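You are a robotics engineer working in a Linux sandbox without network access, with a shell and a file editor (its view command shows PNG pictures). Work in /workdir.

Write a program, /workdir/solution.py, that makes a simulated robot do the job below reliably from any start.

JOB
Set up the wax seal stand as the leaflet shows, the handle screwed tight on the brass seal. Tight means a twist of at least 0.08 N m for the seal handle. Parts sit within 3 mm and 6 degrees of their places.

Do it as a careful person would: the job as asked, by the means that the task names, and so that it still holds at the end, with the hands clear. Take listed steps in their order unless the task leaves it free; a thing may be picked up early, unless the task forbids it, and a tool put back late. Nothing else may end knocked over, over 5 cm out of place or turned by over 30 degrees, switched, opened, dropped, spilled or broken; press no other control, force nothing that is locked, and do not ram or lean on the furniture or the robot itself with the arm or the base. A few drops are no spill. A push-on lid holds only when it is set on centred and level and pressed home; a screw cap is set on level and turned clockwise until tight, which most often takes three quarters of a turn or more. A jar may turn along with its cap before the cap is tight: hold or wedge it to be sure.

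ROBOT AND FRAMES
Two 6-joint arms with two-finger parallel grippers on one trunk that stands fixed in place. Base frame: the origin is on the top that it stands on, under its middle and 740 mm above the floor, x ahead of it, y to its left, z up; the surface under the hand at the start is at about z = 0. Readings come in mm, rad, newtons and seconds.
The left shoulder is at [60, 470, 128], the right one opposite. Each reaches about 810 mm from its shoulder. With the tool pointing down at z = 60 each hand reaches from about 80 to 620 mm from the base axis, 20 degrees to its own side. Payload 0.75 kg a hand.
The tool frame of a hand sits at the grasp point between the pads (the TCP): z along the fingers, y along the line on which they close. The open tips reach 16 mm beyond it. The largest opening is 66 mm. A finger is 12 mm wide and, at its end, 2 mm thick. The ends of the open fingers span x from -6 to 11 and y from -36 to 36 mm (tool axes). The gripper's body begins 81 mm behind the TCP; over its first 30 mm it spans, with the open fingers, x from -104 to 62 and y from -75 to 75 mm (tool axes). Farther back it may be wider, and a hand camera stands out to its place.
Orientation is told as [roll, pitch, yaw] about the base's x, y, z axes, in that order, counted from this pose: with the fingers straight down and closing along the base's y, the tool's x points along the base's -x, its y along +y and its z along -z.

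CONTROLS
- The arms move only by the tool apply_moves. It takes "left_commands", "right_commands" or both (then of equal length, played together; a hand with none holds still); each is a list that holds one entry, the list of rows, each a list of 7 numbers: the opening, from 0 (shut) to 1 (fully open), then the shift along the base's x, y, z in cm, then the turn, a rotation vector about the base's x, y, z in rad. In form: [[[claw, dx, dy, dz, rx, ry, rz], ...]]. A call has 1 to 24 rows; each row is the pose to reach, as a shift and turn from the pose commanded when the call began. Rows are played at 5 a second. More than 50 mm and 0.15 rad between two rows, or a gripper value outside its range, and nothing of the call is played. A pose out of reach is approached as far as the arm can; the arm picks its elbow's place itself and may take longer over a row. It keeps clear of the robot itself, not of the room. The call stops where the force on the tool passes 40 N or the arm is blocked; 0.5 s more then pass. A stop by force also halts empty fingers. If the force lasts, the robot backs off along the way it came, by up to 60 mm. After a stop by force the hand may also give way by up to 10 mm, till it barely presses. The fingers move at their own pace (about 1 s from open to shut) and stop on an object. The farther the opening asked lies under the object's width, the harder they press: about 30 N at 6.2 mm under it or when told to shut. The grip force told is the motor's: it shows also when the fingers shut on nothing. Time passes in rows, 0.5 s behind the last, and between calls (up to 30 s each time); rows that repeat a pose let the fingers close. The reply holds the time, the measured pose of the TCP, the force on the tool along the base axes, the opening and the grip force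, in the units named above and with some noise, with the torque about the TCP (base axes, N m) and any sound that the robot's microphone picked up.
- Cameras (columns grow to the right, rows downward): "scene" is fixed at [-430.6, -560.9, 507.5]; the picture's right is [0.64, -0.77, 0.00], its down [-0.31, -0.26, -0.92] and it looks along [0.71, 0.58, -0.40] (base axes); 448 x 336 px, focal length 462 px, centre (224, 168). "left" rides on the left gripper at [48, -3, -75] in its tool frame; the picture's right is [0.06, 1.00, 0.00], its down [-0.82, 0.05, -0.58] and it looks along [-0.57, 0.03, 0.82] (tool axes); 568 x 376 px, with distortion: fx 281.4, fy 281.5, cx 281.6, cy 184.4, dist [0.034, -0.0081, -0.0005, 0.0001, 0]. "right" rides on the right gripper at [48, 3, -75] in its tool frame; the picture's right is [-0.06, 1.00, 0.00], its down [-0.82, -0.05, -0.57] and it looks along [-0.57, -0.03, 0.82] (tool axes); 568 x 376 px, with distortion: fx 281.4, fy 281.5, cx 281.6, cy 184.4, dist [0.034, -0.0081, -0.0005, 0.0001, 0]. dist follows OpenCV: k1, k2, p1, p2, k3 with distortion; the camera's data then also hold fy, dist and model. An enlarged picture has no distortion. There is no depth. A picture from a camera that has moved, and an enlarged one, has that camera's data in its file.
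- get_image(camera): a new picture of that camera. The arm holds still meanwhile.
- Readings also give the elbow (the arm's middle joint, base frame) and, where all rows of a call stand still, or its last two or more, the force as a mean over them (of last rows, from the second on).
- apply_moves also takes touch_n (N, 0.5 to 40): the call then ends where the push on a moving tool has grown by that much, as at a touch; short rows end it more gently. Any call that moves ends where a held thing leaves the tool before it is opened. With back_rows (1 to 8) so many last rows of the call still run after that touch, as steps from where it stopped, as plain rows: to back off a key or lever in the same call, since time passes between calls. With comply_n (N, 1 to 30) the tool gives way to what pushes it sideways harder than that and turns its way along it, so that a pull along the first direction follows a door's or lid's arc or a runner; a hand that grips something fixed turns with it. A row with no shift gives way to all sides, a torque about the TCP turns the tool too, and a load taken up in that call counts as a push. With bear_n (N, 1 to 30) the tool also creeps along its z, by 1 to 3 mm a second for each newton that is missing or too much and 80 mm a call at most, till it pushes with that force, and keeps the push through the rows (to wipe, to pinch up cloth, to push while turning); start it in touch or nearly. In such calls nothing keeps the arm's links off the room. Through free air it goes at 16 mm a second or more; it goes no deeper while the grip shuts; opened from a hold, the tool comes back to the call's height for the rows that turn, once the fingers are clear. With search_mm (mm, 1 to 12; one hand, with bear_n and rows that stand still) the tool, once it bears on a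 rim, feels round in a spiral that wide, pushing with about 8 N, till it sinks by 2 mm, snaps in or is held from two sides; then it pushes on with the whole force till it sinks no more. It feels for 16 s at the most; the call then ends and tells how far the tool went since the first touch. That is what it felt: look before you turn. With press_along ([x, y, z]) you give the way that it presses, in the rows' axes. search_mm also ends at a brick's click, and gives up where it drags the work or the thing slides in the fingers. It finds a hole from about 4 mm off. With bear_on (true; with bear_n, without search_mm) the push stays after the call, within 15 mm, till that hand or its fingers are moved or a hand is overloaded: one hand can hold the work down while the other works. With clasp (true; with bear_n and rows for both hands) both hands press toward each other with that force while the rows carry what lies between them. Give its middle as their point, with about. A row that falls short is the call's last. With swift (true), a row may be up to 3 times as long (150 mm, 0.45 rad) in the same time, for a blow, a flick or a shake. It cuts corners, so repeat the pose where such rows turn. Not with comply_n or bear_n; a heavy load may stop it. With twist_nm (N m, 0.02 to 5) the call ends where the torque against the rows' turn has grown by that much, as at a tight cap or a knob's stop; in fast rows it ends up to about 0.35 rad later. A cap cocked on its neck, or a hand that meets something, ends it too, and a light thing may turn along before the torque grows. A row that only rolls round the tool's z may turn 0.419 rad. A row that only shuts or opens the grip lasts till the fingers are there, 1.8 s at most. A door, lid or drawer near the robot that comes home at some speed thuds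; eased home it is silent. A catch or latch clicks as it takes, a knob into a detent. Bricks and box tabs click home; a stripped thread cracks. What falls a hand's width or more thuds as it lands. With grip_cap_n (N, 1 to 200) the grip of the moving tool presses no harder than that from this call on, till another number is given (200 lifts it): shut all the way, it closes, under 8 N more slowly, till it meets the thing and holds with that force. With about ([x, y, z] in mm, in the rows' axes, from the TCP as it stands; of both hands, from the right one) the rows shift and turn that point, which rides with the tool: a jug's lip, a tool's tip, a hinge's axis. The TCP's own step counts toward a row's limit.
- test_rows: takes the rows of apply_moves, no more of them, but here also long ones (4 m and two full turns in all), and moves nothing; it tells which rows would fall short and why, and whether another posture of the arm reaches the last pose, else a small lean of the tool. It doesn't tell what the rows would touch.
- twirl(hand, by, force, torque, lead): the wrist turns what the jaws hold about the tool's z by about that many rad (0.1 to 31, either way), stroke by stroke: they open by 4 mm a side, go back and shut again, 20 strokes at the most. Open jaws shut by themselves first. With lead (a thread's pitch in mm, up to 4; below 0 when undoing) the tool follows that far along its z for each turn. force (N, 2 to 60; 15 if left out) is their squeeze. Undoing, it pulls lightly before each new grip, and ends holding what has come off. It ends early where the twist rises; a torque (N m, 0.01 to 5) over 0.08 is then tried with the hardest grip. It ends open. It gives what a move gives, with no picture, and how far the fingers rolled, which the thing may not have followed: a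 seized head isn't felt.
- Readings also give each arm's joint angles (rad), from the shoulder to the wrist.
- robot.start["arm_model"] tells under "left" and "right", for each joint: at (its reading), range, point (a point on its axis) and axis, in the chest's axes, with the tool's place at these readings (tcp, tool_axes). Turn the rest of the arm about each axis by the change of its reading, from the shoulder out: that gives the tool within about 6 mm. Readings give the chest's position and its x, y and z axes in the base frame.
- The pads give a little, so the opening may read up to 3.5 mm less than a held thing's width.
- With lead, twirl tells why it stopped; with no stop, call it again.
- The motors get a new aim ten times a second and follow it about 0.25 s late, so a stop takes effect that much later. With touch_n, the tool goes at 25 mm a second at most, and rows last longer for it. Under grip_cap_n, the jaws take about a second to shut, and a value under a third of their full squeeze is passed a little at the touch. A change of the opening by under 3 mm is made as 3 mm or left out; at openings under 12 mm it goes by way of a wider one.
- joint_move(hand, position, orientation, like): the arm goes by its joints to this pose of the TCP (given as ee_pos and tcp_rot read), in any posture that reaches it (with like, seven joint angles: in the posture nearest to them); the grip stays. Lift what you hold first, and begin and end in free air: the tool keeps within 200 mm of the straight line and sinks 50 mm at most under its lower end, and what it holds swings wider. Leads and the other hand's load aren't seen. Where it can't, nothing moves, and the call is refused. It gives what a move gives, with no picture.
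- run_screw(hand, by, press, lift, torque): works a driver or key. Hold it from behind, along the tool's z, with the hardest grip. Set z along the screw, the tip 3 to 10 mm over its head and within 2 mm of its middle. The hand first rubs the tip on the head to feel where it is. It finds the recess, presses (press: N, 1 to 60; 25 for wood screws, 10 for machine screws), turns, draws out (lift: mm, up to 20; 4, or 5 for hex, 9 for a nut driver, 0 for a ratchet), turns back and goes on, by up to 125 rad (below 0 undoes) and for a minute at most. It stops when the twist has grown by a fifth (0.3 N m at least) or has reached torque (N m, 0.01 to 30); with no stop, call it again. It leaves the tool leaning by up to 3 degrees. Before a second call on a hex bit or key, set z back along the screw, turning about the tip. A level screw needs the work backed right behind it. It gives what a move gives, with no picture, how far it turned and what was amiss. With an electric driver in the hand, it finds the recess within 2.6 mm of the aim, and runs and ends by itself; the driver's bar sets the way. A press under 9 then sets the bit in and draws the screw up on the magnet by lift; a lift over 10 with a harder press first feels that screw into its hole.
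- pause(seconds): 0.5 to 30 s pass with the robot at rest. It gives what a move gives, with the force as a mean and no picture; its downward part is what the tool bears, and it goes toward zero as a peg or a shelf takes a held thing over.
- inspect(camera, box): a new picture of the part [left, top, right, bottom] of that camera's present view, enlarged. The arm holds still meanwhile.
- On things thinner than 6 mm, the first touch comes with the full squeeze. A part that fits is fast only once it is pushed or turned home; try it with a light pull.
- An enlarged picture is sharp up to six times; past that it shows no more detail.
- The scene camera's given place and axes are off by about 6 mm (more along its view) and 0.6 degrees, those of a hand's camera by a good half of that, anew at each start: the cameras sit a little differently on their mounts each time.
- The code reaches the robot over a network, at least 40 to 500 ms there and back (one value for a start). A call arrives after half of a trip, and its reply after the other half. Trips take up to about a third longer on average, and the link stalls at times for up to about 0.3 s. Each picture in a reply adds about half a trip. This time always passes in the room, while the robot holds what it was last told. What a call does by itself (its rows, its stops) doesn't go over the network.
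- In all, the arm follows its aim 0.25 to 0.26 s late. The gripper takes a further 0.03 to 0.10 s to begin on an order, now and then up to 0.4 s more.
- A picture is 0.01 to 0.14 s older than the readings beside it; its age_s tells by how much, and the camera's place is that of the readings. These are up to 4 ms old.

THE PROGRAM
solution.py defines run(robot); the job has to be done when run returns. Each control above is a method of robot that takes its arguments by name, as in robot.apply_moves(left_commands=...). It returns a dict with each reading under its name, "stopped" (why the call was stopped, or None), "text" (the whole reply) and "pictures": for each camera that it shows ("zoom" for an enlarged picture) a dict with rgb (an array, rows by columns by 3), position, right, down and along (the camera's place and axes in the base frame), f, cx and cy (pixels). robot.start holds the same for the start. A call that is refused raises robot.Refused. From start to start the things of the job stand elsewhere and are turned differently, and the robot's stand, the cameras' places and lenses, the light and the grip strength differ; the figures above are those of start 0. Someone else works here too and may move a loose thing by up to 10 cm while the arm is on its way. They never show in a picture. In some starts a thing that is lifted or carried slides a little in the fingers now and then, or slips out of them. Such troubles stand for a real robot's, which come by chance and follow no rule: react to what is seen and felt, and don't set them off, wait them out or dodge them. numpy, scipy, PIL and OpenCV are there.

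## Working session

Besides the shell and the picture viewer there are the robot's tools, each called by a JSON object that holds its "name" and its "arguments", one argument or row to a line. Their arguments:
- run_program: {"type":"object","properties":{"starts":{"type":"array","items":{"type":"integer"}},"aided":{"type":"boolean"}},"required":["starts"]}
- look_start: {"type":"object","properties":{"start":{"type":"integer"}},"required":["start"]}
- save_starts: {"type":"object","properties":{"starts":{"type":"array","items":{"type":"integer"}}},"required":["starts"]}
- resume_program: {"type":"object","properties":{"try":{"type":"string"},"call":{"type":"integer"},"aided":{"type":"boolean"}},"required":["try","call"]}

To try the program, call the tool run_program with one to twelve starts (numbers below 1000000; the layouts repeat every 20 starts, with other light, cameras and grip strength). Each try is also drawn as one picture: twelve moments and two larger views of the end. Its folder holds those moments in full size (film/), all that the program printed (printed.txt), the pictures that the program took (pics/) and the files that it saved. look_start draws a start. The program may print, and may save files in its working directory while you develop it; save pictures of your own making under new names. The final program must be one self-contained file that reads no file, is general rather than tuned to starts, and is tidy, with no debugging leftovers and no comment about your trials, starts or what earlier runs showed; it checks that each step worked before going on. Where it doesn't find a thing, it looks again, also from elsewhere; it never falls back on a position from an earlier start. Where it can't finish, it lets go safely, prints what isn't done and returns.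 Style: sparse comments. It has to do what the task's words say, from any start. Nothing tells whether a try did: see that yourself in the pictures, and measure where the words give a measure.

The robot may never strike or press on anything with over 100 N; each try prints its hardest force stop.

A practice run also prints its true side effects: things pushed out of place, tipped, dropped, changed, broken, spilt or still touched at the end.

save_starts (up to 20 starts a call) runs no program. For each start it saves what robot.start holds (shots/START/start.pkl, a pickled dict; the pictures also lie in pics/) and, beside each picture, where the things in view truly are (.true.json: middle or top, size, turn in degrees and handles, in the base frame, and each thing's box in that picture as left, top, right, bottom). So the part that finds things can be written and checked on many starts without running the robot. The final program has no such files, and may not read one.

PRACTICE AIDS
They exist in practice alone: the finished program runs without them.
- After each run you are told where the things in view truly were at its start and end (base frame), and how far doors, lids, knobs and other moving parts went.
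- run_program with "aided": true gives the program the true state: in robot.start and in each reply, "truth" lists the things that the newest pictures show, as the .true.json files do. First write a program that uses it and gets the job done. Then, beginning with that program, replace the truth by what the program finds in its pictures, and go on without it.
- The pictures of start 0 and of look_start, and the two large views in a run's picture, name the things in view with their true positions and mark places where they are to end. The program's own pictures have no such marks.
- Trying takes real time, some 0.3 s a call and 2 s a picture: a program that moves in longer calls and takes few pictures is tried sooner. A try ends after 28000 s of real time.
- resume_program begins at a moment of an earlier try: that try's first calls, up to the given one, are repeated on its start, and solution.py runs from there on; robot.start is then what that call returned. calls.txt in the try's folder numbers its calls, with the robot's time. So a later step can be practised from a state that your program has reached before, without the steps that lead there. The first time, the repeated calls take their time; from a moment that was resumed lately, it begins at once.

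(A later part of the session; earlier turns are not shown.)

```bash
cd /workdir && cat src/d_parts.py; cat src/z_log.py
```

```text
# How far a part may lie from a guess: shifts in mm, turns in rad.
LOOSE = [10, 10, 4, 0.15, 0.15, 0.3]


def ring(radius, z, at=(0, 0), count=32):
    a = np.arange(count) * 2 * np.pi / count
    return np.c_[at[0] + radius * np.cos(a), at[1] + radius * np.sin(a), np.full(count, float(z))]


def turned(*profile, at=(0, 0), count=32):
    return np.concatenate([ring(radius, z, at, count) for radius, z in profile])


def square(half, z):
    return np.array([[half, half, z], [-half, half, z], [-half, -half, z], [half, -half, z]], float)


def outward(loop):
    normals = unit((np.roll(loop, -1, 0) - loop)[:, ::-1] * [1, -1])
    return normals * np.sign(((loop - loop.mean(0)) * normals).sum())


def beyond(uv, loop):
    """How far the points lie outside a convex loop."""
    return ((uv[:, None] - loop) * outward(loop)).sum(-1).max(1)


def find_edges(view, uv, normals, colours, reach):
    """Offset along each normal to the likeliest edge, its clearness, and whether the colour ends there."""
    step = max(0.5, reach / 25)
    t = np.arange(-reach - 4 * step, reach + 4.1 * step, step)
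    line = uv[:, None] + normals[:, None] * t[:, None]
    beside = normals[:, None, ::-1] * [1.5, -1.5]
    tones = sum(view.sample(view.tones, line + k * beside) for k in (-1, 0, 1)) / 3
    slope = norm(tones[:, 3:] - tones[:, :-3])
    own = np.take_along_axis(view.pick(view.colours, line), colours[:, None, None], 2)[..., 0]
    ends = cv2.blur(own[:, :-7] - own[:, 7:], (3, 1))
    left, here, right = slope[:, 1:-3], slope[:, 2:-2], slope[:, 3:-1]
    t = t[3:-4] + step / 2
    score = np.minimum(here, 1.5 + 0.1 * here) * (0.3 + np.maximum(ends, -0.2)) * np.exp(-1.5 * (t / reach) ** 2)
    score *= (here >= left) & (here >= right) & view.shows(line[:, 3:-4])
    best = np.arange(len(uv)), score.argmax(1)
    shift = 0.5 * (left - right)[best] / np.minimum((left - 2 * here + right)[best], -1e-6)
    return t[best[1]] + step * shift, np.minimum(here[best], 1) * (score[best] > 0), ends[best]


def tilt(pose):
    return angle(pose.R[..., 2], Z)


class Shape:
    """Convex pieces and rims (closed lines that face up its z), each with the colour inside it."""

    def __init__(self, pieces, rims=(), counts=lambda points: True, window=()):
        self.pieces, self.rims, self.counts, self.window = pieces, list(rims), counts, window
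        self.points = np.concatenate([points for points, _ in pieces or rims])
        inner = [points + share * (np.roll(points, len(points) * k // 4, 0) - points)
                 for points, _ in pieces for share, k in ((0.25, 1), (0.5, 1), (0.75, 1), (0.3, 2), (0.5, 2))]
        self.body = np.concatenate([self.points] + inner)
        self.middle = (self.points.min(0) + self.points.max(0)) / 2

    def outline(self, view, pose, count=160):
        """Points of the shape on its outlines in the view, their normals there, and the colours inside."""
        loops = []
        for points, colour in self.pieces:
            uv = view.project(pose(points))
            hull = cv2.convexHull(uv.astype(np.float32), returnPoints=False)[:, 0]
            loops.append((points[hull], uv[hull], colour))
        if (view.cam.p - pose(self.middle[None])[0]) @ pose.R[:, 2] > 20:
            loops += [(points, view.project(pose(points)), colour) for points, colour in self.rims]
        sides = [norm(np.roll(uv, -1, 0) - uv) + 1e-6 for _, uv, _ in loops]
        normals = [outward(uv) for _, uv, _ in loops]
        spacing, found = sum(side.sum() for side in sides) / count, []
        for k, (points, uv, colour) in enumerate(loops):
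            ends = np.cumsum(sides[k])
            s = np.arange(spacing / 2, ends[-1], spacing)
            j = np.searchsorted(ends, s)
            back = ((ends[j] - s) / sides[k][j])[:, None]
            points = points[j] * back + np.roll(points, -1, 0)[j] * (1 - back)
            uv = view.project(pose(points))
            keep = view.shows(uv) & self.counts(view.frame(pose(points)))
            if k < len(self.pieces):
                free = [beyond(uv, loop[1]) > 1 for loop in loops[:k] + loops[k + 1:len(self.pieces)]]
                through = [beyond(uv, view.project(pose(rim))) < -1.5 for rim in self.window]
                keep &= np.all(free, 0) | (np.all(through, 0) if through else False)
            found.append(np.c_[points, normals[k][j], np.full(len(j), colour)][keep])
        found = np.concatenate(found)
        return found[:, :3], found[:, 3:5], found[:, 5].astype(int)

    def fit(self, views, guess, sd, reaches=(5, 4, 3, 2, 1.4, 1, 0.7), resting=False):
        """The pose that lays the outlines on the pictures' edges, and the share of them that it explains."""
        pose, hold = guess, np.diag(1 / np.array(sd, float) ** 2)
        start = guess(self.middle[None])[0]
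        for reach in reaches:
            middle = pose(self.middle[None])[0]
            info, pull = hold.copy(), hold @ np.r_[start - middle, pose.to(guess)[3:]]
            hits = total = 0
            for view in views:
                points, normals, colours = self.outline(view, pose)
                if len(points) < 8:
                    continue
                points = pose(points)
                uv, scale = view.project(points), view.f / norm(middle - view.cam.p)
                pixels = max(reach * scale, 2)
                miss, clear, ends = find_edges(view, uv, normals, colours, pixels)
                g = np.stack([((view.project(points + 0.01 * e) - uv) * normals).sum(1) * 100 for e in np.eye(3)], 1)
                J = np.c_[g, np.cross(points - middle, g)]
                w = clear * (0.5 + np.maximum(ends, 0)) / (1 + (2 * miss / pixels) ** 2) ** 2
                w /= 4 * (0.5 + (0.1 * pixels) ** 2 + (0.15 * scale) ** 2)
                info, pull = info + (J.T * w) @ J, pull + (J.T * w) @ miss
                hits += (clear * (0.6 + 0.4 * (ends > 0.25)) * (np.abs(miss) < 0.6 + 0.3 * scale)).sum()
                total += len(miss)
            if resting:
                points = pose(self.body)
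                lowest, above = points[(points[:, 2] - ground_level(points, 1.5)).argmin()], self.lowest(pose)
                J = np.r_[Z, np.cross(lowest - middle, Z)]
                w = 4 / (1 + (above / (reach if above > 0 else max(reach, 4))) ** 2) ** 2
                info, pull = info + w * np.outer(J, J), pull - w * J * above
            step = np.linalg.solve(info, pull)
            pose = Pose(middle + step[:3], rot(step[3:])) @ Pose(pose.p - middle, pose.R)
        return pose, hits / (total + 20)


class Rest:
    """A way in which a part can lie, pitched by so many degrees with a point of its axis over the origin.

    It is spotted from afar by its `blob`: colour, radius and height. The ends of a `long` one
    may lie at different heights.
    """

    def __init__(self, pitch, blob, yaws, over=0, long=False, roll=0):
        self.pose = Pose(R=rot(Y * pitch * DEG) @ rot(Z * roll * DEG)) @ Pose(-Z * over)
        self.blob, self.yaws, self.long = blob, yaws, long


class Part(Shape):
    """A loose part. It looks the same after a turn of `repeat` degrees about its axis; a `mark` tells its top."""

    def __init__(self, name, pieces, rims, repeat, rests, foot=0.0, window=(), mark=None):
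        super().__init__(pieces, rims, lambda points: STAND.distance(points) > 0.3, window)
        self.name, self.repeat, self.rests, self.foot, self.mark = name, repeat * DEG, rests, foot, mark

    def lowest(self, poses):
        """Height of the lowest point over the ground."""
        points = poses(self.body)
        return (points[..., 2] - ground_level(points, 1.5)).min(-1) - self.foot * (poses.R[..., 2, 2] > 0.7)

    def dropped(self, poses):
        return poses.moved(np.multiply.outer(-self.lowest(poses), Z))

    def laid(self, rest, spot, yaw):
        """The pose in which it settles at this spot."""
        pitches = np.arange(-12, 21, 2) if rest.long else np.zeros(1)
        poses = Pose([*spot, 0], rot(Z * yaw * DEG)) @ Pose(np.outer(0 * pitches, Z), rot(np.outer(pitches * DEG, Y)))
        poses = self.dropped(poses @ rest.pose)
        return poses[poses(self.middle[None])[:, 0, 2].argmin()]

    def rolled(self, pose):
        """The same pose of a part that does not stand level, with its x axis pointing downmost."""
        if abs(pose.R[2, 2]) > 0.99 or self is SPOON:
            return pose
        roll = np.arctan2(-pose.R[2, 1], -pose.R[2, 0])
        return pose @ Pose(R=rot(Z * self.repeat * np.round(roll / self.repeat)))

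    def guesses(self, rest, spot):
        """Poses in which it could lie with its blob over this spot."""
        poses = [self.laid(rest, spot, yaw) for yaw in rest.yaws]
        for middle, half in ((MAT_MID, MAT_HALF), (0, STAND_HALF)):
            beyond = np.abs(spot - middle) - half
            k = beyond.argmax()
            if abs(beyond[k] - 3) < 12 and not rest.long:
                tip = np.cross(Z, np.eye(3)[k] * np.sign(spot - middle)[k]) * 20 * DEG
                poses += [self.dropped(pose.moved(turn=tip)) for pose in poses]
        return poses

    def spots(self, rest, views, count):
        """Places where the views show a blob of its colour and size."""
        colour, radius, height = rest.blob
        cells = np.moveaxis(np.mgrid[-250:201:2.5, -440:441:2.5], 0, -1)
        points = np.concatenate([cells, ground_level(cells)[..., None] + height], -1)
        sums, weights = np.zeros((2,) + cells.shape[:2])
        for view in views:
            uv, ray = view.project(points), points - view.cam.p
            w = view.shows(uv) * (ray[..., 2] / norm(ray)) ** 4 * (300 / np.maximum(norm(ray), 200)) ** 2
            sums, weights = sums + w * view.pick(view.colours[..., colour], uv), weights + w
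        seen = sums / (weights + 0.05) * (np.abs(cells) > STAND_HALF).any(-1) ** (colour == PALE)
        r = norm(np.moveaxis(np.mgrid[-16:17, -16:17], 0, -1)) * 2.5
        inside, around = r <= radius, (r > radius + 3) & (r < radius + 11)
        score = cv2.filter2D(seen, -1, inside / inside.sum() - 1.5 * around / around.sum())
        peaks = (score >= cv2.dilate(score, np.ones((9, 9)))) & (score > 0.1)
        return cells[peaks][np.argsort(-score[peaks])[:count]]

    def tint(self, views, pose):
        """How well the colours within its outline agree."""
        sums = count = 0
        for view in views:
            for points, colour in self.pieces + self.rims[:1]:
                uv = view.project(pose(0.3 * points.mean(0) + 0.7 * points)[::max(len(points) // 12, 1)])
                seen = view.pick(view.colours, uv[view.shows(uv)])
                glare = 0.25 * seen[:, PALE] * (colour in (GOLD, COPPER))
                sums, count = sums + (seen[:, colour] + glare).sum(), count + len(seen)
        return sums / (count + 3)

    def apart(self, a, b):
        """How far its shape in one pose stands off that in the other."""
        return norm(a(self.points)[:, None] - b(self.points)).min(1).max()

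    def shown(self, view, pose):
        return view.shows(view.project(pose(self.points))).mean()

    def best_views(self, views, pose, count):
        worth = [self.shown(view, pose) ** 2 * view.f / norm(view.cam.p - pose.p) for view in views]
        return [views[k] for k in np.argsort(worth)[::-1][:count] if worth[k] > 0.4 * max(worth)]

    def follow(self, views, guess, sd=LOOSE, reaches=(5, 4, 3, 2, 1.4, 1, 0.7)):
        """Its pose near the guess, level if it seems to lie so, and how well that fits."""
        pose, share = self.fit(views, guess, sd, reaches, True)
        pose = self.rolled(pose)
        for rest in self.rests:
            up = pose.R @ rest.pose.R[2]
            if not rest.long and angle(up, Z) < 16 * DEG:
                middle, turn = pose(self.middle[None])[0], unit(np.cross(up, Z)) * angle(up, Z)
                level = self.dropped(Pose(middle, rot(turn)) @ pose.moved(-middle))
                borne = ground_level(middle, 2) >= ground_level(level(self.points), 1.5).max()
                if borne and abs(level.p[2] - pose.p[2]) < 4:
                    flat = self.fit(views, level, [5, 5, 0.1, 0.002, 0.002, 0.2], (3, 2, 1.4, 1, 0.7))
                    pose, share = flat if flat[1] > share - 0.12 else (pose, share)
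                break
        return pose, share * min(0.3 + 3 * self.tint(views, pose), 1) * self.marked(views, pose)

    def marked(self, views, pose):
        """How far the enlarged views bear out that its top is where the pose has it."""
        close = [view for view in views if view.f > 500 and angle(view.cam.p - pose.p, pose.R[:, 2]) < 65 * DEG]
        if self.mark is None or not close:
            return 1 if self.mark is None or tilt(pose) < 45 * DEG else 0.88
        return min(0.3 + 2.5 * self.mark.fit(close, pose, [0.5, 0.5, 0.5, 0.01, 0.01, 0.01], (1, 0.7, 0.5))[1], 1)

    def measure(self, views, guess):
        """Its pose in close views. Unless it clearly lies the usual way up, all others are tried."""
        fits = [self.follow(views, guess)]
        pose, share = fits[0]
        if share < 0.62 or angle(pose.R @ self.rests[0].pose.R[2], Z) > 35 * DEG:
            middle, dice = pose(self.middle[None])[0], np.random.default_rng(0)
            for rest in self.rests:
                for yaw in np.arange(0, 360, 12) * DEG:
                    R = rot(dice.normal(0, [0.2, 0.2, 0.01])) @ rot(Z * yaw) @ rest.pose.R
                    other = self.dropped(Pose(middle + dice.normal(0, 2, 3), R) @ Pose(-self.middle))
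                    other, score = self.follow(views, other, [10, 10, 6, 0.3, 0.3, 0.3], (8, 6, 5, 4, 3, 2, 1.4, 1, 0.7))
                    fits.append((other, score - 0.04))
        return max(fits, key=lambda fit: fit[1])

    def find_at(self, views, rest, spot):
        guesses = self.guesses(rest, spot)
        near = self.best_views(views, guesses[0], 3)
        guesses.sort(key=lambda pose: -self.tint(near, pose))
        fits = [self.follow(near, guess, LOOSE, (8, 6, 5, 4, 3, 2, 1.4, 1)) for guess in guesses[:3 if rest.long else 6]]
        return max(fits, key=lambda fit: fit[1])

    def find(self, views, toppled=False):
        """Its likeliest pose in the views, or None, and the share of its outline that fits."""
        fits = [(None, 0)]
        for rest in self.rests if toppled else self.rests[:1]:
            spots = self.spots(rest, views, 4)
            for spot in list(spots) + [spot + step for spot in spots[:2] for step in ring(8, 0, count=5)[:, :2]]:
                fits.append(self.find_at(views, rest, spot))
                if fits[-1][1] > 0.55:
                    break
        return max(fits, key=lambda fit: fit[1])


LEGS = 25.5 * np.array([[1, 0], [0, 1], [-1, 0], [0, -1]])
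SQUARE_POCKET = np.array([0, -68, 0])
TEA_LIGHT = Part(
    "tea light", [(turned((19.05, 1), (19.05, 15.9)), PALE)], [(ring(19.1, 15.9), PALE)], 1,
    [Rest(0, (PALE, 18, 16), [0]), Rest(180, (PALE, 18, 16), [0]), Rest(90, (PALE, 13, 25), range(0, 360, 15), 8)], 1)
STOVE = Part(
    "stove", [(turned((29.05, 41), (29.05, 53)), COPPER)]
    + [(turned((1.8, 0.2), (2.42, 1.2), (2.42, 41), at=at, count=12), COPPER) for at in LEGS],
    [(ring(29.05, 53), COPPER), (ring(15, 53), DARK)], 90,
    [Rest(0, (COPPER, 28, 53), range(0, 90, 15)), Rest(180, (COPPER, 28, 12), range(0, 90, 15)),
     Rest(78, (COPPER, 18, 32), range(0, 360, 10), 45, True, 45)], window=[ring(15, 53), ring(15, 48)])
SPOON = Part(
    "spoon", [(turned((9.9, -12.8), (15.6, -6.4), (17.6, 0)), GOLD),
              (turned((1.6, 19), (1.6, 45), count=12)[:, [2, 0, 1]], GOLD),
              (turned((4.8, 45), (6.25, 49), (6.25, 101), (3.8, 105))[:, [2, 0, 1]], BROWN)],
    [(ring(15.8, 0), WAX)], 360,
    [Rest(0, (WAX, 15, 14), range(0, 360, 5), 0, True), Rest(180, (GOLD, 16, 8), range(0, 360, 5), 0, True)])
SEAL = Part(
    "seal", [(np.r_[square(12.05, 1), square(12.05, 17)], GOLD), (turned((4, 17), (4, 24), (3, 25)), GOLD)],
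    [(square(12.05, 17), GOLD)], 90,
    [Rest(0, (GOLD, 13, 14), [0, 30, 60]), Rest(90, (GOLD, 13, 16), range(0, 360, 20), 10),
     Rest(139, (GOLD, 13, 16), range(0, 360, 20), 9)], 1,
    mark=Shape([(turned((4, 17.5), (4, 24), (3, 25)), GOLD)], [(ring(3, 25), GOLD)]))
HANDLE = Part(
    "handle", [(turned((8, 0), (8, 12)), GOLD), (turned((8, 12), (7, 28.4)), BROWN),
               (turned((7, 28.4), (13, 46), (13, 62), (7, 69)), BROWN)], [], 1,
    [Rest(90, (BROWN, 13, 13), range(0, 360, 10), 51, True), Rest(0, (BROWN, 13, 55), [0])])
PARTS = [TEA_LIGHT, STOVE, SPOON, SEAL, HANDLE]
STAND_TOP = Shape([], [(ring(3.1, STAND_Z, at, 16), DARK) for at in LEGS]
                  + [(ring(19.65, STAND_Z), GREY), (square(12.5, STAND_Z) + SQUARE_POCKET, GREY),
                     (square(1, STAND_Z) * [*STAND_HALF, 1], PALE)])
FINGERTIPS = Shape([(points, DARK) for points in finger_points(FULL_OPENING, FINGER[[0, 3]])],
                   counts=lambda points: points[:, 2] > -6)


import sys, pickle, traceback, time as _time
_log = open('log.txt', 'w'); _views = []; _calls = [0]; _job = [None]; _depth = [0]
np.set_printoptions(suppress=True, linewidth=200, precision=2)
def L(*a):
    print('%4d' % _calls[0], ' ' * _depth[0], *a, file=_log, flush=True)
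def P(p):
    return None if p is None else '%s %s' % (p.p.round(2), np.degrees(rotvec(p.R)).round(1))
def wrap(cls, name, before=None, after=None):
    f = getattr(cls, name)
    def g(*a, **k):
        if before: L(name, before(*a, **k))
        _depth[0] += 1
        try: r = f(*a, **k)
        except (Trouble, _job[0].robot.Refused) as e:
            L(name, 'TROUBLE', e); raise
        finally: _depth[0] -= 1
        if after:
            t = after(r, *a, **k)
            if t is not None: L(name, '->', t)
        return r
    setattr(cls, name, g)
def _pack(v):
    return v if isinstance(v, dict) else dict(new=True, rgb=v.rgb.astype('u1'), K=v.K, dist=v.dist, p=v.cam.p, R=v.cam.R, tool=(v.tool.p, v.tool.R), width=v.width, grey=v.grey, side=v.side, call=v.call, held=v.held, hold=v.hold and (v.hold.p, v.hold.R), fixed=v.fixed)
def _keep(v, a, box=None):
    _views.append(v); v.side = a.side; v.call = _calls[0]; v.held = _job[0].held and _job[0].held.name; v.hold = _job[0].hold
    if len(_views) > 13: _views[:-1] = [_pack(x) for x in _views[:-1]]
wrap(Arm, 'look', None, _keep)
_look = Arm.look
def _look2(a, box=None):
    q = a.q.copy(); t = a.tool(); v = _look(a, box)
    if np.abs(q - a.q).max() > .001: L('   crept', np.degrees(a.q - q), t.to(a.tool())[:3])
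    return v
Arm.look = _look2
_fix = Arm.fix
def _fix2(a, v):
    t = a.tool(); r = _fix(a, v)
    if v.fixed and norm(t.p - a.tool().p) > .7: L('   refix', t.to(a.tool()) * [1, 1, 1, 57, 57, 57], 'resid', a.fixes[-1][1].to(v.cam) * [1, 1, 1, 57, 57, 57], 'sd', np.sqrt(np.diag(a.fixes[-1][2]))[:3])
    return r
Arm.fix = _fix2
_follow0 = Arm.follow
def _follow1(a, path, *x, **k):
    q = a.q.copy(); lag = a.lag.copy(); r = _follow0(a, path, *x, **k)
    if VERB: L('      q', a.q, 'want', np.degrees(path[-1] - q), 'err', np.degrees(a.q - path[-1]), 'lag0', np.degrees(lag), 'play', np.degrees(a.play))
    return r
Arm.follow = _follow1
VERB = 0
wrap(Arm, 'fix', None, lambda r, a, v: None if v.fixed else 'NOT FIXED')
wrap(Arm, 'straight', None, lambda r, a, pose, *x, **k: 'err %s F %s %s' % (pose.to(a.tool())[:3], a.force, r or ''))
wrap(Arm, 'grip', None, lambda r, a, o, **k: '%s %.1f' % (o, a.width))
wrap(Arm, 'find_fingers', None, lambda r, a, v: '%s %s base %s grey %s' % (r, a.cal[12:15], a.cal[18:21], a.grey))
wrap(Part, 'find', None, lambda r, p, v, *a: '%s %s %.2f' % (p.name, P(r[0]), r[1]) if r[1] > .3 else None)
_fit = Part.follow
def _follow(p, views, guess, sd=LOOSE, *a, **k):
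    r = _fit(p, views, guess, sd, *a, **k)
    if len(views) > 1 and not a and sd is LOOSE: L('follow', p.name, len(views), P(r[0]), 'moved', guess.to(r[0]) * [1, 1, 1, 57, 57, 57], '%.2f' % r[1])
    return r
Part.follow = _follow
def _part(j, a):
    return '%s part %s stand %s' % (j.held.name, P(a.tool() @ j.hold), P(j.stand))
wrap(Job, 'check_hold', None, lambda r, j, a, *x, **k: _part(j, a))
wrap(Job, 'plan', None, lambda r, j, p, *a, **k: r and '%s %s grasp %s lean %.0f goal %s %s' % (p.name, r[0].side, P(j.places[p] @ r[1]), np.degrees(angle((j.places[p] @ r[1]).R[:, 2], -Z)), P(r[2]), r[3]))
wrap(Job, 'in_place', None, lambda r, j, a, p, g, y: '%s %s miss %s' % (r, p.name, g.to(j.places[p]) * [1, 1, 1, 57, 57, 57]))
_f2 = Shape.fit
def _fit2(p, views, guess, sd, *a, **k):
    r = _f2(p, views, guess, sd, *a, **k)
    if isinstance(p, Part) and sys._getframe(1).f_code.co_name in ('check_hold', 'in_place', 'measure_handle'): L('   fit', p.name, 'moved', guess.to(r[0]) * [1, 1, 1, 57, 57, 57], '%.2f' % r[1])
    return r
Shape.fit = _fit2
wrap(Job, 'measure_handle', None, lambda r, j, a: '%.2f %s tool %s' % (r, P(j.places[HANDLE]), a.tool().p))
wrap(Arm, 'bears_twist', None, lambda r, a, least: '%s least %.3f twist %.2f q5 %.2f' % (r, least, a.twist, a.q[5]) if a.twist > .12 or r else None)
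wrap(Arm, 'roll', None, lambda r, a, t, *x, **k: 'z %.1f twist %.2f q5 %.2f' % (a.tool().p[2], a.twist, a.q[5]))
wrap(Arm, 'bear_down', None, lambda r, a: '%s F %s' % (a.tool().p, a.force))
wrap(Part, 'measure', None, lambda r, p, v, g: '%s %s tilt %.0f %.2f' % (p.name, P(r[0]), np.degrees(tilt(r[0])), r[1]))
wrap(Job, 'notice', None, lambda r, j, v: r or None)
for _n in 'survey search reach_for take seat let_go tighten empty_hands review set_down move leave'.split():
    if hasattr(Job, _n): wrap(Job, _n, lambda j, *a, **k: ' '.join(getattr(x, 'name', getattr(x, 'side', '')) for x in a))
class _Spy:
    def __init__(s, r): s._r = r; s.start = r.start; s.Refused = r.Refused
    def __getattr__(s, n):
        def f(**k):
            _calls[0] += 1
            r = getattr(s._r, n)(**k)
            extra = {a: b for a, b in k.items() if 'commands' not in a and a not in ('camera', 'box')}
            if r.get('stopped') or 'ound' in r.get('text', ''): L('CALL', n, extra, r.get('stopped'), '|', ' '.join(l for l in r['text'].splitlines() if not l.startswith(('left_', 'right_', 'chest', 'time_s', 'left joints', 'right joints')))[:700])
            return r
        return f
def run(robot):
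    job = _job[0] = Job(_Spy(robot)); t0 = _time.process_time()
    try: job.run()
    except Exception as e:
        traceback.print_exc(file=_log); print('EXC', repr(e))
    try: job.leave()
    except Exception as e:
        traceback.print_exc(file=_log); print('EXC2', repr(e))
    if job.undone(): print(job.undone())
    L('UNDONE', job.undone())
    L('end cpu %.0f' % (_time.process_time() - t0), {p.name: P(q) for p, q in job.places.items()})
    pickle.dump(dict(arms=[(a.cal, a.q, a.width) for a in job.arms], start={k: v for k, v in robot.start.items() if k != 'pictures'} | dict(pictures={s: robot.start['pictures'][s] for s in ('left', 'right')}), places={p.name: (q.p, q.R) for p, q in job.places.items()}, seated=[p.name for p in job.seated], held=job.held and job.held.name), open('state.pkl', 'wb'))
    pickle.dump([_pack(v) for v in _views], open('views.pkl', 'wb'))
    import resource; L('rss', resource.getrusage(resource.RUSAGE_SELF).ru_maxrss // 1024)
```

```bash
cd /workdir && sed -n 1,330p src/f_job.py
```

```text
class Fitting:
    """How a part is held and where it goes.

    It is `width` wide between the fingers. The `seating` grasps put it in place, the `turning` ones
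    only lay it elsewhere or another way up. It meets its seat `entry` above its goal, with this much
    `slack`, and any of the `turns` about the vertical will do there. It is aimed `drop` above its goal.
    """

    def __init__(self, width, seating, turning, goal, entry, slack, turns, drop=0.0):
        self.width, self.entry, self.slack, self.drop = width, entry, slack, drop
        self.seating = len(seating)
        self.grasps = Pose.stack([grasp for grasp, _ in seating + turning])
        self.costs = np.array([cost for _, cost in seating + turning])
        self.goals = Pose.stack([goal.moved(turn=Z * turn * DEG) for turn in turns])


def grasps_at(spot, depth, yaws, leans, cost=0, level=True, pad=3.0, roll=0):
    """Grasps with the fingertips that deep beyond the spot, each with its cost; `level` ones should not lean."""
    found = [(rot(X * roll * DEG) @ facing(yaw * DEG, lean * DEG), cost + level * (lean / 12) ** 2)
             for yaw in yaws for lean in leans]
    return [(Pose(spot - axes @ [pad, 0, FINGER[0, 0] - depth], axes), cost) for axes, cost in found]


def turning_grasps(spot, depth, yaws, leans, cost=0):
    return grasps_at(spot, depth, yaws, [side * lean for lean in leans for side in (1, -1)], cost, False)


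LEANS, AROUND, SQUARELY = range(-24, 25, 12), range(0, 360, 20), range(0, 360, 90)
SEAL_HOME = SQUARE_POCKET + Z * POCKET_Z
# The thread's length, the turn of one stroke, and the twist aimed at beyond the wrist's friction.
THREAD, STROKE, TIGHT = 5.0, 2.5, 0.15
FITTINGS = {
    TEA_LIGHT: Fitting(
        38, grasps_at(Z * 10, 4.8, AROUND, LEANS) + grasps_at(Z * 12, 4, AROUND, LEANS, 4),
        turning_grasps(Z * 8.5, 4.5, [0, 180], [36, 45, 54, 90, 126, 135, 144])
        + grasps_at(Z * 6, 4, range(0, 360, 45), [180], level=False),
        Pose(Z * POCKET_Z), 7, 0.55, range(0, 360, 40), 2.5),
    STOVE: Fitting(
        58, grasps_at(Z * 47, 17, SQUARELY, LEANS)
        + grasps_at(Z * 47, 17, [yaw for yaw in range(0, 360, 15) if yaw % 90], LEANS, 1),
        turning_grasps(Z * 47, 12, range(0, 360, 15), [42])
        + turning_grasps(Z * 45, 4.5, range(45, 360, 90), [80, 122, 134, 180]),
        Pose(Z * POCKET_Z), 7, 0.55, SQUARELY),
    SPOON: Fitting(
        12.5, [grasp for x, cost in ((56, 0), (50, 1), (63, 2), (94, 8))
               for grasp in grasps_at(X * x, 6, [180], range(-30, 31, 6), cost)],
        [grasp for x in (56, 70, 82, 95) for roll in (0, -18, 18)
         for grasp in grasps_at(X * x, 6 - abs(roll) / 7, [0, 180], LEANS, x / 20, roll=roll)]
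        + [grasp for x in (66, 80) for grasp in turning_grasps(X * x, 4, [0, 180], [122, 130, 138, 160, 180])],
        Pose([0, 0, 82.3], rot(Z * 90 * DEG)), 11, 0.7, [0]),
    SEAL: Fitting(
        24, grasps_at(Z * 10, 5.3, SQUARELY, LEANS) + grasps_at(Z * 12, 4, SQUARELY, LEANS, 6),
        turning_grasps(Z * 9, 5, SQUARELY, [35, 45, 55, 90, 115, 135]),
        Pose(SEAL_HOME), 7, 0.5, SQUARELY, 3),
    HANDLE: Fitting(
        26, grasps_at(Z * 54, 14, range(0, 360, 30), [0], pad=0),
        grasps_at(Z * 54, 10, [0, 180], [-108, -96, -84, -72, -66, -60, -54, -48, -42, 50, 72, 90, 108], level=False)
        + grasps_at(Z * 54, 6, [-20, 20, 160, 200], [-108, -90, -72, -54, 72, 90, 108], 2, level=False),
        Pose(SEAL_HOME + Z * (17 + THREAD)), 3, 0.6, range(0, 360, 30)),
}
# An overturned spoon is stood on its bowl like this, and falls the right way up.
STEEP = Rest(-64, None, [])
# Height of the first lift, height in the end, and share of the way toward free air.
WAYS_OUT = [(0, 0, 0), (47, 47, 0), (60, 60, 0), (74, 74, 0), (100, 100, 0), (47, 74, 0.4), (74, 74, 0.4), (130, 130, 0),
            (47, 105, 0.7), (105, 105, 0.4), (105, 105, 0.9), (150, 150, 0.6)]
SURVEY = [(80, 220, 20), (-100, 230, 170), (-80, 70, 120), (90, 50, 40)]
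LOOKOUTS = [(-60, 200, 80), (80, 170, 80), (-90, 60, 60), (90, 40, 110), (-20, 330, 90), (-170, 170, 110), (120, 330, 20),
            (-150, 300, 130), (170, 140, 30)]
SPARE_SPOTS = [(x, side * y) for side in (1, -1) for x, y in ((-40, 160), (20, 200), (75, 150), (90, 45))]


def backed(pose, distance):
    """The pose drawn back along its own z."""
    return pose @ Pose(-Z * distance)


class Job:
    def __init__(self, robot):
        self.robot = robot
        self.arms = [Arm(robot, "left"), Arm(robot, "right")]
        self.places, self.seated, self.tight = {}, {}, False
        self.stand = Pose()
        self.held = self.hold = self.carrier = None
        self.failures = {part: np.zeros((2, 1, len(FITTINGS[part].costs))) for part in PARTS}
        self.choice = None

    # Moving about

    def other(self, arm):
        return self.arms[arm is self.arms[0]]

    def room(self, arm, without=None):
        blocks = GROUND + [STAND, LEAFLET] + FORK + PEG_AND_REST + [block.at(arm.base()) for block in ROBOT]
        return blocks + [block.at(pose) for part, pose in self.places.items() if part is not without for block in BULK[part]]

    def airspace(self, arm):
        """What to pass over, wherever the loose parts may have been put meanwhile."""
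        blocks = self.room(arm, self.held) + [LOW_PARTS]
        if STOVE not in self.seated and self.held is not STOVE:
            middle = self.places[STOVE].p * [1, 1, 0] if STOVE in self.places else np.zeros(3)
            blocks.append(drum(middle, 130 if STOVE in self.places else 600, 62))
        return blocks

    def ways_out(self, arm, q, blocks, load):
        """Joint waypoints that lift the hand and draw it toward free air, each way with its clearance."""
        tool, balls, ways = arm.tool(q), hand_balls(arm.width), []
        lowest = (tool(balls[:, :3])[:, 2] - balls[:, 3]).min()
        lowest = lowest if load is None else min(lowest, tool(load)[:, 2].min())
        inward, steps = (np.array([-10, arm.sign * 130, 0]) - tool.p) * [1, 1, 0], np.arange(1, 5)[:, None] / 4
        for first, level, pull in WAYS_OUT:
            lift, end = Z * max(first - lowest, 0), Z * max(level - lowest, 0) + pull * inward
            shifts = np.r_[steps * lift, lift + steps * (end - lift)]
            qs, ok = arm.solve(Pose(tool.p + shifts, np.broadcast_to(tool.R, (8, 3, 3))), q)
            if ok.all():
                ways.append((qs, clearance(arm, qs[3:], blocks, arm.width, self.other(arm), load).min()))
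        return [way for way in ways if way[1] > 2]

    def route(self, arm, start, goal):
        """Legs of joint waypoints that lift the hand, swing it over and lower it, or None."""
        load = self.hold(self.held.points[::3]) if self.held and arm is self.carrier else None
        blocks, best = self.airspace(arm), (0, None)
        outs, backs = (self.ways_out(arm, q, blocks, load) for q in (start, goal))
        for i, k in sorted(np.ndindex(len(outs), len(backs)), key=lambda pair: sum(pair) + max(pair)):
            (out, first), (back, last) = outs[i], backs[k]
            if min(first, last) > best[0] + 2:
                swing = clearance(arm, np.linspace(out[-1], back[-1], 30), blocks, arm.width, self.other(arm), load)
                least = min(first, last, swing.min())
                if least > best[0] + 2:
                    best = least, [out, back[-1:], np.r_[back[::-1], [goal]]]
                if least > 9:
                    break
        return best[1]

    def travel(self, arm, goal):
        legs = self.route(arm, arm.q, goal)
        if legs is None:
            via = arm.solve(arm.base() @ Pose([290, arm.sign * 160, 200], facing(-arm.sign)))[0]
            via[5] = (arm.q[5] + goal[5]) / 2
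            first, second = self.route(arm, arm.q, via), self.route(arm, via, goal)
            if first is None or second is None:
                raise Blocked("there is no free way for the %s arm" % arm.side)
            legs = first + second
        for leg in legs:
            if np.abs(leg[-1] - arm.q).max() > 0.02:
                steps = [q for q, before in zip(leg, np.r_[[arm.q], leg]) if np.abs(q - before).max() > 1e-3]
                check(arm.follow(steps, 20 if self.held else 30))

    def park(self, arm):
        q = arm.solve(arm.base() @ Pose([320, arm.sign * 400, 230], facing(-0.3 * arm.sign)))[0]
        if np.abs(q - arm.q).max() > 0.1:
            self.travel(arm, q)

    def aim(self, arm, point, distance, yaw, slant):
        """Points the hand's camera at the point, as nearly from the given side and slant as it can."""
        self.park(self.other(arm))
        options = np.array([(a, lean, far) for a in range(0, 360, 15) for lean in range(-30, 31, 15) for far in (1, 1.25)])
        axes = rot(Z * options[:, :1] * DEG) @ rot(Y * options[:, 1:2] * DEG) @ DOWN
        cams = Pose(0 * options, axes) @ arm.camera_mount()
        sight = cams.R @ unit(np.array([0, -0.28, 1]))
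        q, ok = arm.solve(Pose(point - sight * distance * options[:, 2:] - cams.p, axes))
        ok &= clearance(arm, q, self.airspace(arm), FULL_OPENING, self.other(arm)) > 14
        cost = np.abs(angle(sight, -Z) / DEG - slant) / 10 + np.abs((options[:, 0] - yaw + 180) % 360 - 180) / 40
        cost += 3 * options[:, 2] + 4 * np.maximum(np.abs(q[:, 0]) - 1.8, 0)
        for goal in q[ok][np.argsort(cost[ok])[:5]]:
            with suppress(Blocked):
                self.travel(arm, goal)
                return arm.fix(arm.look())
        return None

    # Finding things

    def find_mat(self, arm):
        for x, y, z, yaw, lean in ((250, 170, 210, 60, 20), (230, 190, 170, 75, 25), (280, 200, 240, 90, 25),
                                   (220, 170, 190, 30, 25), (260, 170, 150, 90, 5)):
            pose = arm.base() @ Pose([x, arm.sign * y, z], facing(-arm.sign * yaw * DEG, lean * DEG))
            check(arm.follow([arm.solve(pose)[0]]))
            view = arm.look()
            read, fix = view.cam, fix_on_mat(view, True, True)
            view.cam = fix[0] if fix else read
            offset = stand_offset(view) if fix else None
            if offset is not None:
                arm.cal[18:20] = arm.cal_mean[18:20] = (view.cam.p - offset - read.p)[:2]
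                arm.fixes.append((view.q, view.cam.moved(-offset), fix[1]))
                arm.calibrate()
                return view
        raise Trouble("the mat was not found")

    def survey(self):
        first = [self.find_mat(arm) for arm in self.arms]
        views = []
        for arm, view in zip(self.arms, first):
            own = [view] + [self.aim(arm, [x, arm.sign * y, 10], 290, -arm.sign * yaw, 15) for x, y, yaw in SURVEY]
            more = (self.aim(arm, [x, arm.sign * y, 10], 290, -arm.sign * yaw, 15) for x, y, yaw in LOOKOUTS[::-1])
            own = [view for view in own if view]
            while not arm.find_fingers(own):
                own.append(next(filter(None, more), None))
                if own[-1] is None:
                    raise Trouble("the fingertips were not found in the %s camera" % arm.side)
            for view in own:
                arm.place_view(view)
            views += own
        for part in PARTS:
            pose, share = part.find(views)
            if share > 0.45:
                self.places[part] = pose
        for part in PARTS:
            if part not in self.places:
                with suppress(Lost):
                    self.search(part)

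    def search(self, part, near=None):
        """Looks all over the table for a part, beginning where it was last."""
        self.places.pop(part, None)
        spots = [(x, side * y, -side * yaw) for x, y, yaw in LOOKOUTS for side in (1, -1)]
        if near is not None:
            spots = [(*near[:2], -np.sign(near[1]) * 90)] + sorted(spots, key=lambda spot: norm(spot[:2] - near[:2]))
        for x, y, yaw in spots:
            view = self.aim(self.arms[int(y < 0)], [x, y, 10], 270, yaw, 22)
            pose, share = part.find([view], True) if view else (None, 0)
            if share > 0.5:
                self.places[part] = pose
                return
        raise Lost("the %s was not found" % part.name)

    def notice(self, view):
        """Takes note of loose parts that the view shows in new places. Returns whether there are any."""
        moved = False
        for part, pose in list(self.places.items()):
            if part in self.seated or part is self.held:
                continue
            now, share = part.follow([view], pose) if part.shown(view, pose) > 0.5 else (None, 0)
            if share < 0.6:
                now, share = max((now, share), part.find([view]), key=lambda fit: fit[1])
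            if share > 0.55 and part.shown(view, now) > 0.6 and part.apart(now, pose) > 5:
                self.places[part], moved = now, True
        return moved

    # Planning

    def efforts(self, arm, part, places, grasps):
        """Joint angles and effort (infinite where it cannot be done) for each place with each grasp."""
        tools = places[:, None] @ grasps
        qs, efforts = np.zeros(tools.p.shape[:2] + (6,)), np.full(tools.p.shape[:2], np.inf)
        index = np.argwhere((tools.R[..., 2, 2] < -0.24) & (np.abs(tools.R[..., 2, 1]) < 0.5))
        if len(index) == 0:
            return qs, efforts
        blocks, width = self.room(arm, part), min(FITTINGS[part].width + 8, FULL_OPENING)
        raised = [block for block in blocks if block not in GROUND + [STAND]]
        q, (bend, least) = None, np.full((2, len(index)), np.inf)
        for back, lift in ((0, 0), (45, 0), (0, 45)):
            near, ok = arm.solve(backed(tools[tuple(index.T)], back).moved(Z * lift), q)
            if not ok.any():
                return qs, efforts
            index, q, near = index[ok], (near if q is None else q)[ok], near[ok]
            bend = np.minimum(bend[ok], near[:, 2])
            least = np.minimum(least[ok], clearance(arm, near, raised, width) - 0.08 * (back + lift))
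        least = np.minimum(least, clearance(arm, q, GROUND + [STAND], width) * 3 + 3)
        limit = np.minimum(q - arm.limits[:, 0], arm.limits[:, 1] - q).min(-1)
        effort = 0.15 / np.maximum(limit, 0.05) + 8 / np.maximum(least, 0.5) + 0.25 / np.maximum(bend - 0.45, 0.05) ** 2
        effort += q[:, 3] ** 2 + 0.3 / q[:, 4] + 8 * tools.R[(*index.T, 2, 1)] ** 2
        qs[tuple(index.T)], efforts[tuple(index.T)] = q, np.where(least > 1, effort, np.inf)
        return qs, efforts

    def spare_places(self, part, rests):
        """Poses in which the part could be put down on free parts of the mat."""
        lying = [part.laid(rest, [0, -180], 0) for rest in rests]
        lying = [pose.moved(-pose(part.middle[None])[0] * [1, 1, 0]) for pose in lying]
        poses = Pose.stack([Pose([*spot, 0], rot(Z * yaw * DEG)) @ pose
                            for spot in SPARE_SPOTS for yaw in range(0, 360, 30) for pose in lying])
        points = poses(part.points[::3])
        blocks = [block for block in self.room(self.arms[0], part) if block not in GROUND]
        return poses[(gap(points, blocks).min(-1) > 20) & (ground_level(points, 5) > 0).all(-1)]

    def plan(self, part, toward=None):
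        """The part's next move on the easiest way to its seat, or toward a rest; None if there is none."""
        def either_arm(places, grasps):
            return (np.array(column) for column in zip(*[self.efforts(arm, part, places, grasps) for arm in self.arms]))

        fitting = FITTINGS[part]
        q_start, start = either_arm(Pose.stack([self.places[part]]), fitting.grasps)
        start += 5 * self.failures[part]
        if part is SPOON and tilt(self.places[part]) > 90 * DEG:
            toward = STEEP
        if toward:
            places = self.spare_places(part, [toward])
            q_end, end = either_arm(places, fitting.grasps)
        else:
            places = self.stand @ fitting.goals
            q_end, end = either_arm(places.moved(Z * fitting.drop), fitting.grasps[:fitting.seating])
        best, spare = (np.inf, None), None
        for moves in range(1, 5):
            count = end.shape[2]
            swing = np.abs(q_end - q_start[:, :, :count]).sum(-1)
            total = start[..., :count] + fitting.costs[:count] + end + 0.3 * swing
            side, place, grasp = np.unravel_index(total.argmin(), total.shape)
            if total.min() < best[0]:
                best = total.min(), (self.arms[side], fitting.grasps[grasp], places[place], moves == 1 and not toward)
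                self.choice = part, (side, 0, grasp)
            if best[0] < 16 * moves or not np.isfinite(start).any():
                break
            if spare is None:
                places = self.spare_places(part, part.rests)
                q_end, spare = either_arm(places, fitting.grasps)
            onward = (spare[..., :count] + fitting.costs[:count] + end.min(1, keepdims=True)).min((0, 2))
            end = spare + onward[:, None] + 6
        return best[1]

    # Taking parts

    def reach_for(self, part):
        """Brings a hand over the part, measuring it from two sides. Returns the plan for it."""
        for _ in range(7):
            if part not in self.places:
                self.search(part)
            plan = self.plan(part)
            arm = plan[0] if plan else self.arms[int(self.places[part].p[1] < 0)]
            if arm.opening < FULL_OPENING:
                check(arm.grip(FULL_OPENING))
            pose = self.places[part]
            middle, sight = pose(part.middle[None])[0], (pose @ plan[1]).R @ -X if plan else X
            yaw = np.arctan2(sight[1], sight[0]) / DEG
            aside = self.aim(arm, middle, 190, yaw + 70, 30)
            if aside and self.notice(aside):
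                continue
            if plan:
                self.travel(arm, arm.solve(backed(pose @ plan[1], 45))[0])
            near = arm.fix(arm.look()) if plan else self.aim(arm, middle, 150, yaw - 20, 20)
            if near and self.notice(near):
```

```bash
cd /workdir && sed -n 330,620p src/f_job.py
```

```text
            if near and self.notice(near):
                continue
            share = 0
            if near:
                views = [near, arm.zoom(near, pose(part.points))] + [aside] * bool(aside and near.fixed)
                self.places[part], share = part.measure(views, pose)
            if share < 0.35:
                self.search(part, pose.p)
            elif plan and norm(pose.to(self.places[part])[3:]) < 12 * DEG and norm(pose.p - self.places[part].p) < 8:
                return plan
        raise Lost("no way was found to take the %s" % part.name)

    def take(self, arm, part, grasp):
        width, pose = FITTINGS[part].width, self.places[part] @ grasp
        tips = pose(np.concatenate(finger_points(min(width + 9, FULL_OPENING))))
        pose = pose.moved(Z * max((ground_level(tips) + 0.5 - tips[:, 2]).max(), 0))
        check(arm.grip(width + 9))
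        for distance in (22, 9, 3, 0):
            check(arm.straight(backed(pose, distance), 10))
        arm.settle(pose, [1.2, 1.2, 0.8])
        self.hold = arm.tool().inv() @ self.places[part]
        self.hold.p[1] -= self.hold(grasp.p[None])[0, 1]
        self.close_on(arm, part)
        self.held, self.carrier = part, arm
        check(arm.straight(arm.tool().moved(Z * 14), 6))
        self.check_hold(arm, True)

    def close_on(self, arm, part):
        arm.grip(0)
        if not -5 < arm.width - FITTINGS[part].width < 2.5:
            raise Trouble("the %s was not gripped" % part.name)

    def check_hold(self, arm, first=False):
        """Measures how the part lies in the fingers, and the stand if that is near."""
        part = self.held
        view = arm.fix(arm.look())
        inside = [v.within(v.tool) for v in (view, arm.zoom(view, (view.tool @ self.hold)(part.points)))]
        slack = np.array([1.5, 0.5, 1.5, 0.03, 0.1, 0.05])
        hold, share = part.fit(inside, self.hold, slack * (1 if first else 0.15), (3, 2, 1.4, 1, 0.7, 0.5))
        for sd, reaches, gain in ((slack, (3, 2, 1.4, 1, 0.7, 0.5), 0.08),
                                  (slack * [5, 2, 5, 2, 3, 2], (9, 7, 5, 4, 3, 2, 1.4, 1, 0.7, 0.5), 0.15)):
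            slid = part.fit(inside, self.hold, sd, reaches) if share < 0.6 else (hold, 0)
            if slid[1] > share + gain:
                hold, share = slid
        if share < 0.2:
            raise Trouble("the %s is not seen in the hand" % part.name)
        self.hold = hold
        if norm(view.tool.p - self.stand.p) < 160:
            for shape, pose in [(part, view.tool @ hold)] + [(seated, self.places[seated]) for seated in self.seated]:
                for points, _ in shape.pieces:
                    view.cover(pose(points), 3)
            stand, share = STAND_TOP.fit([view], self.stand, [3, 3, 0.2, 0.001, 0.001, 0.02])
            self.stand = stand if share > 0.35 else self.stand

    def let_go(self, arm):
        part = self.held
        self.places[part] = arm.tool() @ self.hold
        self.held = None
        arm.grip(FITTINGS[part].width + 9)
        self.withdraw(arm)

    def withdraw(self, arm):
        for distance in (12, 30):
            check(arm.straight(backed(arm.tool(), distance), 8))

    def set_down(self, arm, place):
        self.travel(arm, arm.solve(place.moved(Z * 25) @ self.hold.inv())[0])
        self.check_hold(arm)
        for above in (12, 5, 1, -1.5):
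            check(arm.straight(place.moved(Z * above) @ self.hold.inv(), 6))
        part = self.held
        self.let_go(arm)
        self.places[part] = place
        if part is SPOON and abs(place.R[2, 0]) > 0.5:
            self.search(part, place.p)

    # Seating parts

    def seat(self, arm, goal):
        part, goal = self.held, self.stand.inv() @ goal
        entry = FITTINGS[part].entry

        def over(height):
            return self.stand @ goal.moved(Z * height) @ self.hold.inv()

        def offset():
            return (arm.tool() @ self.hold).p - (self.stand @ goal).p

        def lowest():
            """The height at which the fingertips reach the stand's top."""
            return max(STAND_Z - over(0)(finger_points(arm.width)[0])[:, 2].min(), 0)

        def lined_up(slack):
            """Sinks in small steps, until it happens to hover right over the seat."""
            for above in (4, 2.5, 1.5, 1):
                pose = over(entry + above)
                if norm(arm.tool().to(pose)[3:]) < 0.5 * DEG:
                    pose = arm.tool().moved(Z * (entry + above) - offset())
                check(arm.straight(pose))
                if offset()[2] < entry + 2.5 and norm(offset()[:2]) < slack:
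                    return True
                if offset()[2] < entry + 0.3:
                    return False
            return False

        self.travel(arm, arm.solve(over(entry + 22))[0])
        self.check_hold(arm)
        check(arm.straight(over(entry + 13), 8))
        for attempt in range(24):
            check(arm.straight(over(entry + 7), 8))
            if attempt % 3 == 0:
                self.check_hold(arm)
            floor = max(entry - 4, lowest())
            if lined_up(FITTINGS[part].slack * (1 + attempt / 20)) or offset()[2] < entry - 1.2:
                check(arm.straight(arm.tool().moved(Z * min(floor - offset()[2], 0)), 2))
                self.check_hold(arm)
                if offset()[2] < (entry + floor) / 2 + 0.3:
                    break
            check(arm.straight(arm.tool().moved(Z * (entry + 10 - offset()[2])), 8))
        else:
            raise Trouble("the %s did not go in" % part.name)
        if part is HANDLE:
            goal = goal.moved(turn=-Z * np.clip(arm.limits[5, 1] - 0.2 - arm.q[5], 0, 0.8))
            check(arm.straight(over(-0.5)))
        elif offset()[2] > lowest() + 1.5:
            check(arm.straight(over(lowest()), 2))
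        self.let_go(arm)

    def tighten(self):
        """Screws the handle down stroke by stroke, until the wrist feels it tight."""
        fitting, here = FITTINGS[HANDLE], Pose.stack([self.places[HANDLE]])
        arm = min(self.arms, key=lambda arm: self.efforts(arm, HANDLE, here, fitting.grasps[:fitting.seating])[1].min())

        def over(height):
            sight = arm.tool().R @ -X
            return Pose(self.places[HANDLE].p + Z * height, facing(np.arctan2(sight[1], sight[0])))

        self.park(self.other(arm))
        check(arm.grip(fitting.width + 12))
        start = arm.solve(over(120))[0]
        self.travel(arm, np.r_[start[:5], -STROKE / 2])
        check(arm.anchor())
        check(arm.straight(over(105)))
        self.measure_handle(arm)
        for height in (90, 70, 57):
            check(arm.straight(over(height), 10))
        frictions = [0.04]
        for stroke in range(18):
            to_go = self.measure_handle(arm)
            if stroke > 6 and to_go > THREAD - 0.5:
                del self.seated[HANDLE]
                raise Trouble("the handle's thread did not catch")
            arm.settle(over(57), [0.5, 0.5, 2.5])
            check(arm.bear_down())
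            self.close_on(arm, HANDLE)
            if stroke > 1 and to_go > THREAD - 0.5:
                check(arm.straight(arm.tool().moved(-Z)))
            if to_go > 1:
                arm.roll(STROKE, twist_nm=0.25)
            while to_go <= 1 and arm.q[5] < STROKE / 2 and not self.tight:
                check(arm.roll(0.1))
                self.tight = arm.bears_twist(np.mean(frictions) + TIGHT) and to_go < 0.9
            check(arm.grip(fitting.width + 12))
            if self.tight:
                self.seated[HANDLE] = self.seated[HANDLE].moved(-Z * THREAD)
                return check(arm.straight(over(115), 8))
            check(arm.roll(-STROKE / 2 - arm.q[5], 0.35))
            frictions.append(-arm.twist)
        raise Trouble("the handle did not get tight")

    def measure_handle(self, arm):
        """How far the handle, standing on the stud, is still above the seal."""
        view = arm.fix(arm.look())
        views = [view, arm.zoom(view, self.places[HANDLE](HANDLE.points))]
        pose, share = HANDLE.fit(views, self.places[HANDLE], [2, 2, 2, 0.03, 0.03, 0.01], (3, 2, 1.4, 1, 0.7, 0.5))
        miss = pose.p - self.seated[HANDLE].p
        if share < 0.25 or norm(miss[:2]) > 4 or tilt(pose) > 8 * DEG:
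            raise Trouble("the handle does not stand on the seal")
        self.places[HANDLE] = pose
        return miss[2] + THREAD

    def in_place(self, arm, part, goal, yaws):
        """Whether the part is seen to sit in its seat. In doubt, views from more sides are added."""
        views = []
        for yaw in yaws:
            view = arm.fix(arm.look()) if yaw is None else self.aim(arm, goal(part.middle[None])[0], 170, yaw, 35)
            if view is None:
                continue
            views += [view, arm.zoom(view, goal(part.points))]
            seated = part.fit(views, goal, [0.5, 0.5, 0.5, 0.01, 0.01, 0.02], (2, 1.4, 1, 0.7))
            guesses = goal, goal.moved(Z * FITTINGS[part].entry)
            other = max((part.fit(views, guess, [4, 4, 4, 0.15, 0.15, 0.1]) for guess in guesses), key=lambda fit: fit[1])
            self.places[part], share = other if other[1] > seated[1] + 0.08 else seated
            miss = goal.to(self.places[part])
            if share * part.marked(views, goal) > 0.33 and norm(miss[:3]) < 2.5 and norm(miss[3:5]) < 4 * DEG:
                return True
        return False

    def review(self):
        """Looks at the topmost seated parts again, and takes those that have moved for loose."""
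        for arm, stack in zip(self.arms, ((SPOON, STOVE, TEA_LIGHT), (HANDLE, SEAL))):
            for part in [part for part in stack if part in self.seated]:
                if self.in_place(arm, part, self.places[part] if part is HANDLE else self.seated[part], (0, 70, -70)):
                    break
                del self.seated[part]
                self.tight &= part is not HANDLE

    # The job

    def move(self, part):
        """Seats the part, or puts it down where it can be taken for that."""
        arm, grasp, place, final = self.reach_for(part)
        self.take(arm, part, grasp)
        if not final:
            return self.set_down(arm, place)
        self.seat(arm, place)
        if self.in_place(arm, part, place, (None, 0, 70, -70)):
            self.seated[part] = place

    def empty_hands(self):
        """Puts down what is held and frees the fingers. Returns the part that was lost, if any."""
        arm, part = self.carrier, self.held
        if part:
            arm.grip(0)
            if arm.width > FITTINGS[part].width - 6:
                places = self.spare_places(part, part.rests)
                effort = self.efforts(arm, part, places, Pose.stack([self.hold.inv()]))[1][:, 0]
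                check(arm.straight(arm.tool().moved(Z * 15), 8))
                return self.set_down(arm, places[np.argmin(effort + norm(places.p - arm.tool().p) / 100)])
            self.held = None
            self.places[part] = arm.tool() @ self.hold
            check(arm.straight(arm.tool().moved(Z * 25), 8))
            arm.grip(FULL_OPENING)
            return part
        for arm in self.arms:
            if arm.opening < FULL_OPENING:
                arm.grip(max(arm.opening, arm.width + 9 * (arm.opening == 0)))
                self.withdraw(arm)
        return None

    def undone(self):
        steps = ["the %s is not in its place" % part.name for part in PARTS if part not in self.seated]
        return steps + ["the handle is not screwed tight"] * (not self.tight)

    def run(self):
        self.survey()
        setbacks, failed = 0, False
        for _ in range(40):
            try:
                if failed:
                    lost = self.empty_hands()
                    near = lost and self.places.pop(lost).p
                    self.review()
                    if lost:
                        self.search(lost, near)
                    failed = False
                loose = [part for part in PARTS if part not in self.seated]
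                if loose:
                    self.move(loose[0])
                    continue
                if not self.tight:
                    self.tighten()
                self.review()
                if not self.undone():
                    return
            except (Trouble, self.robot.Refused) as trouble:
                setbacks, failed = setbacks + (5 if isinstance(trouble, Lost) else 1), True
                if self.choice:
                    self.failures[self.choice[0]][self.choice[1]] += 1
                if setbacks > 14:
                    raise

    def leave(self):
        with suppress(Trouble, self.robot.Refused):
            self.empty_hands()
        for arm in self.arms:
            with suppress(Trouble, self.robot.Refused):
                self.park(arm)


def run(robot):
    job = Job(robot)
    try:
        job.run()
    except (Trouble, robot.Refused) as trouble:
        print("Stopped: %s." % trouble)
    job.leave()
    print("Not done: %s." % "; ".join(job.undone()) if job.undone() else "Done.")
```

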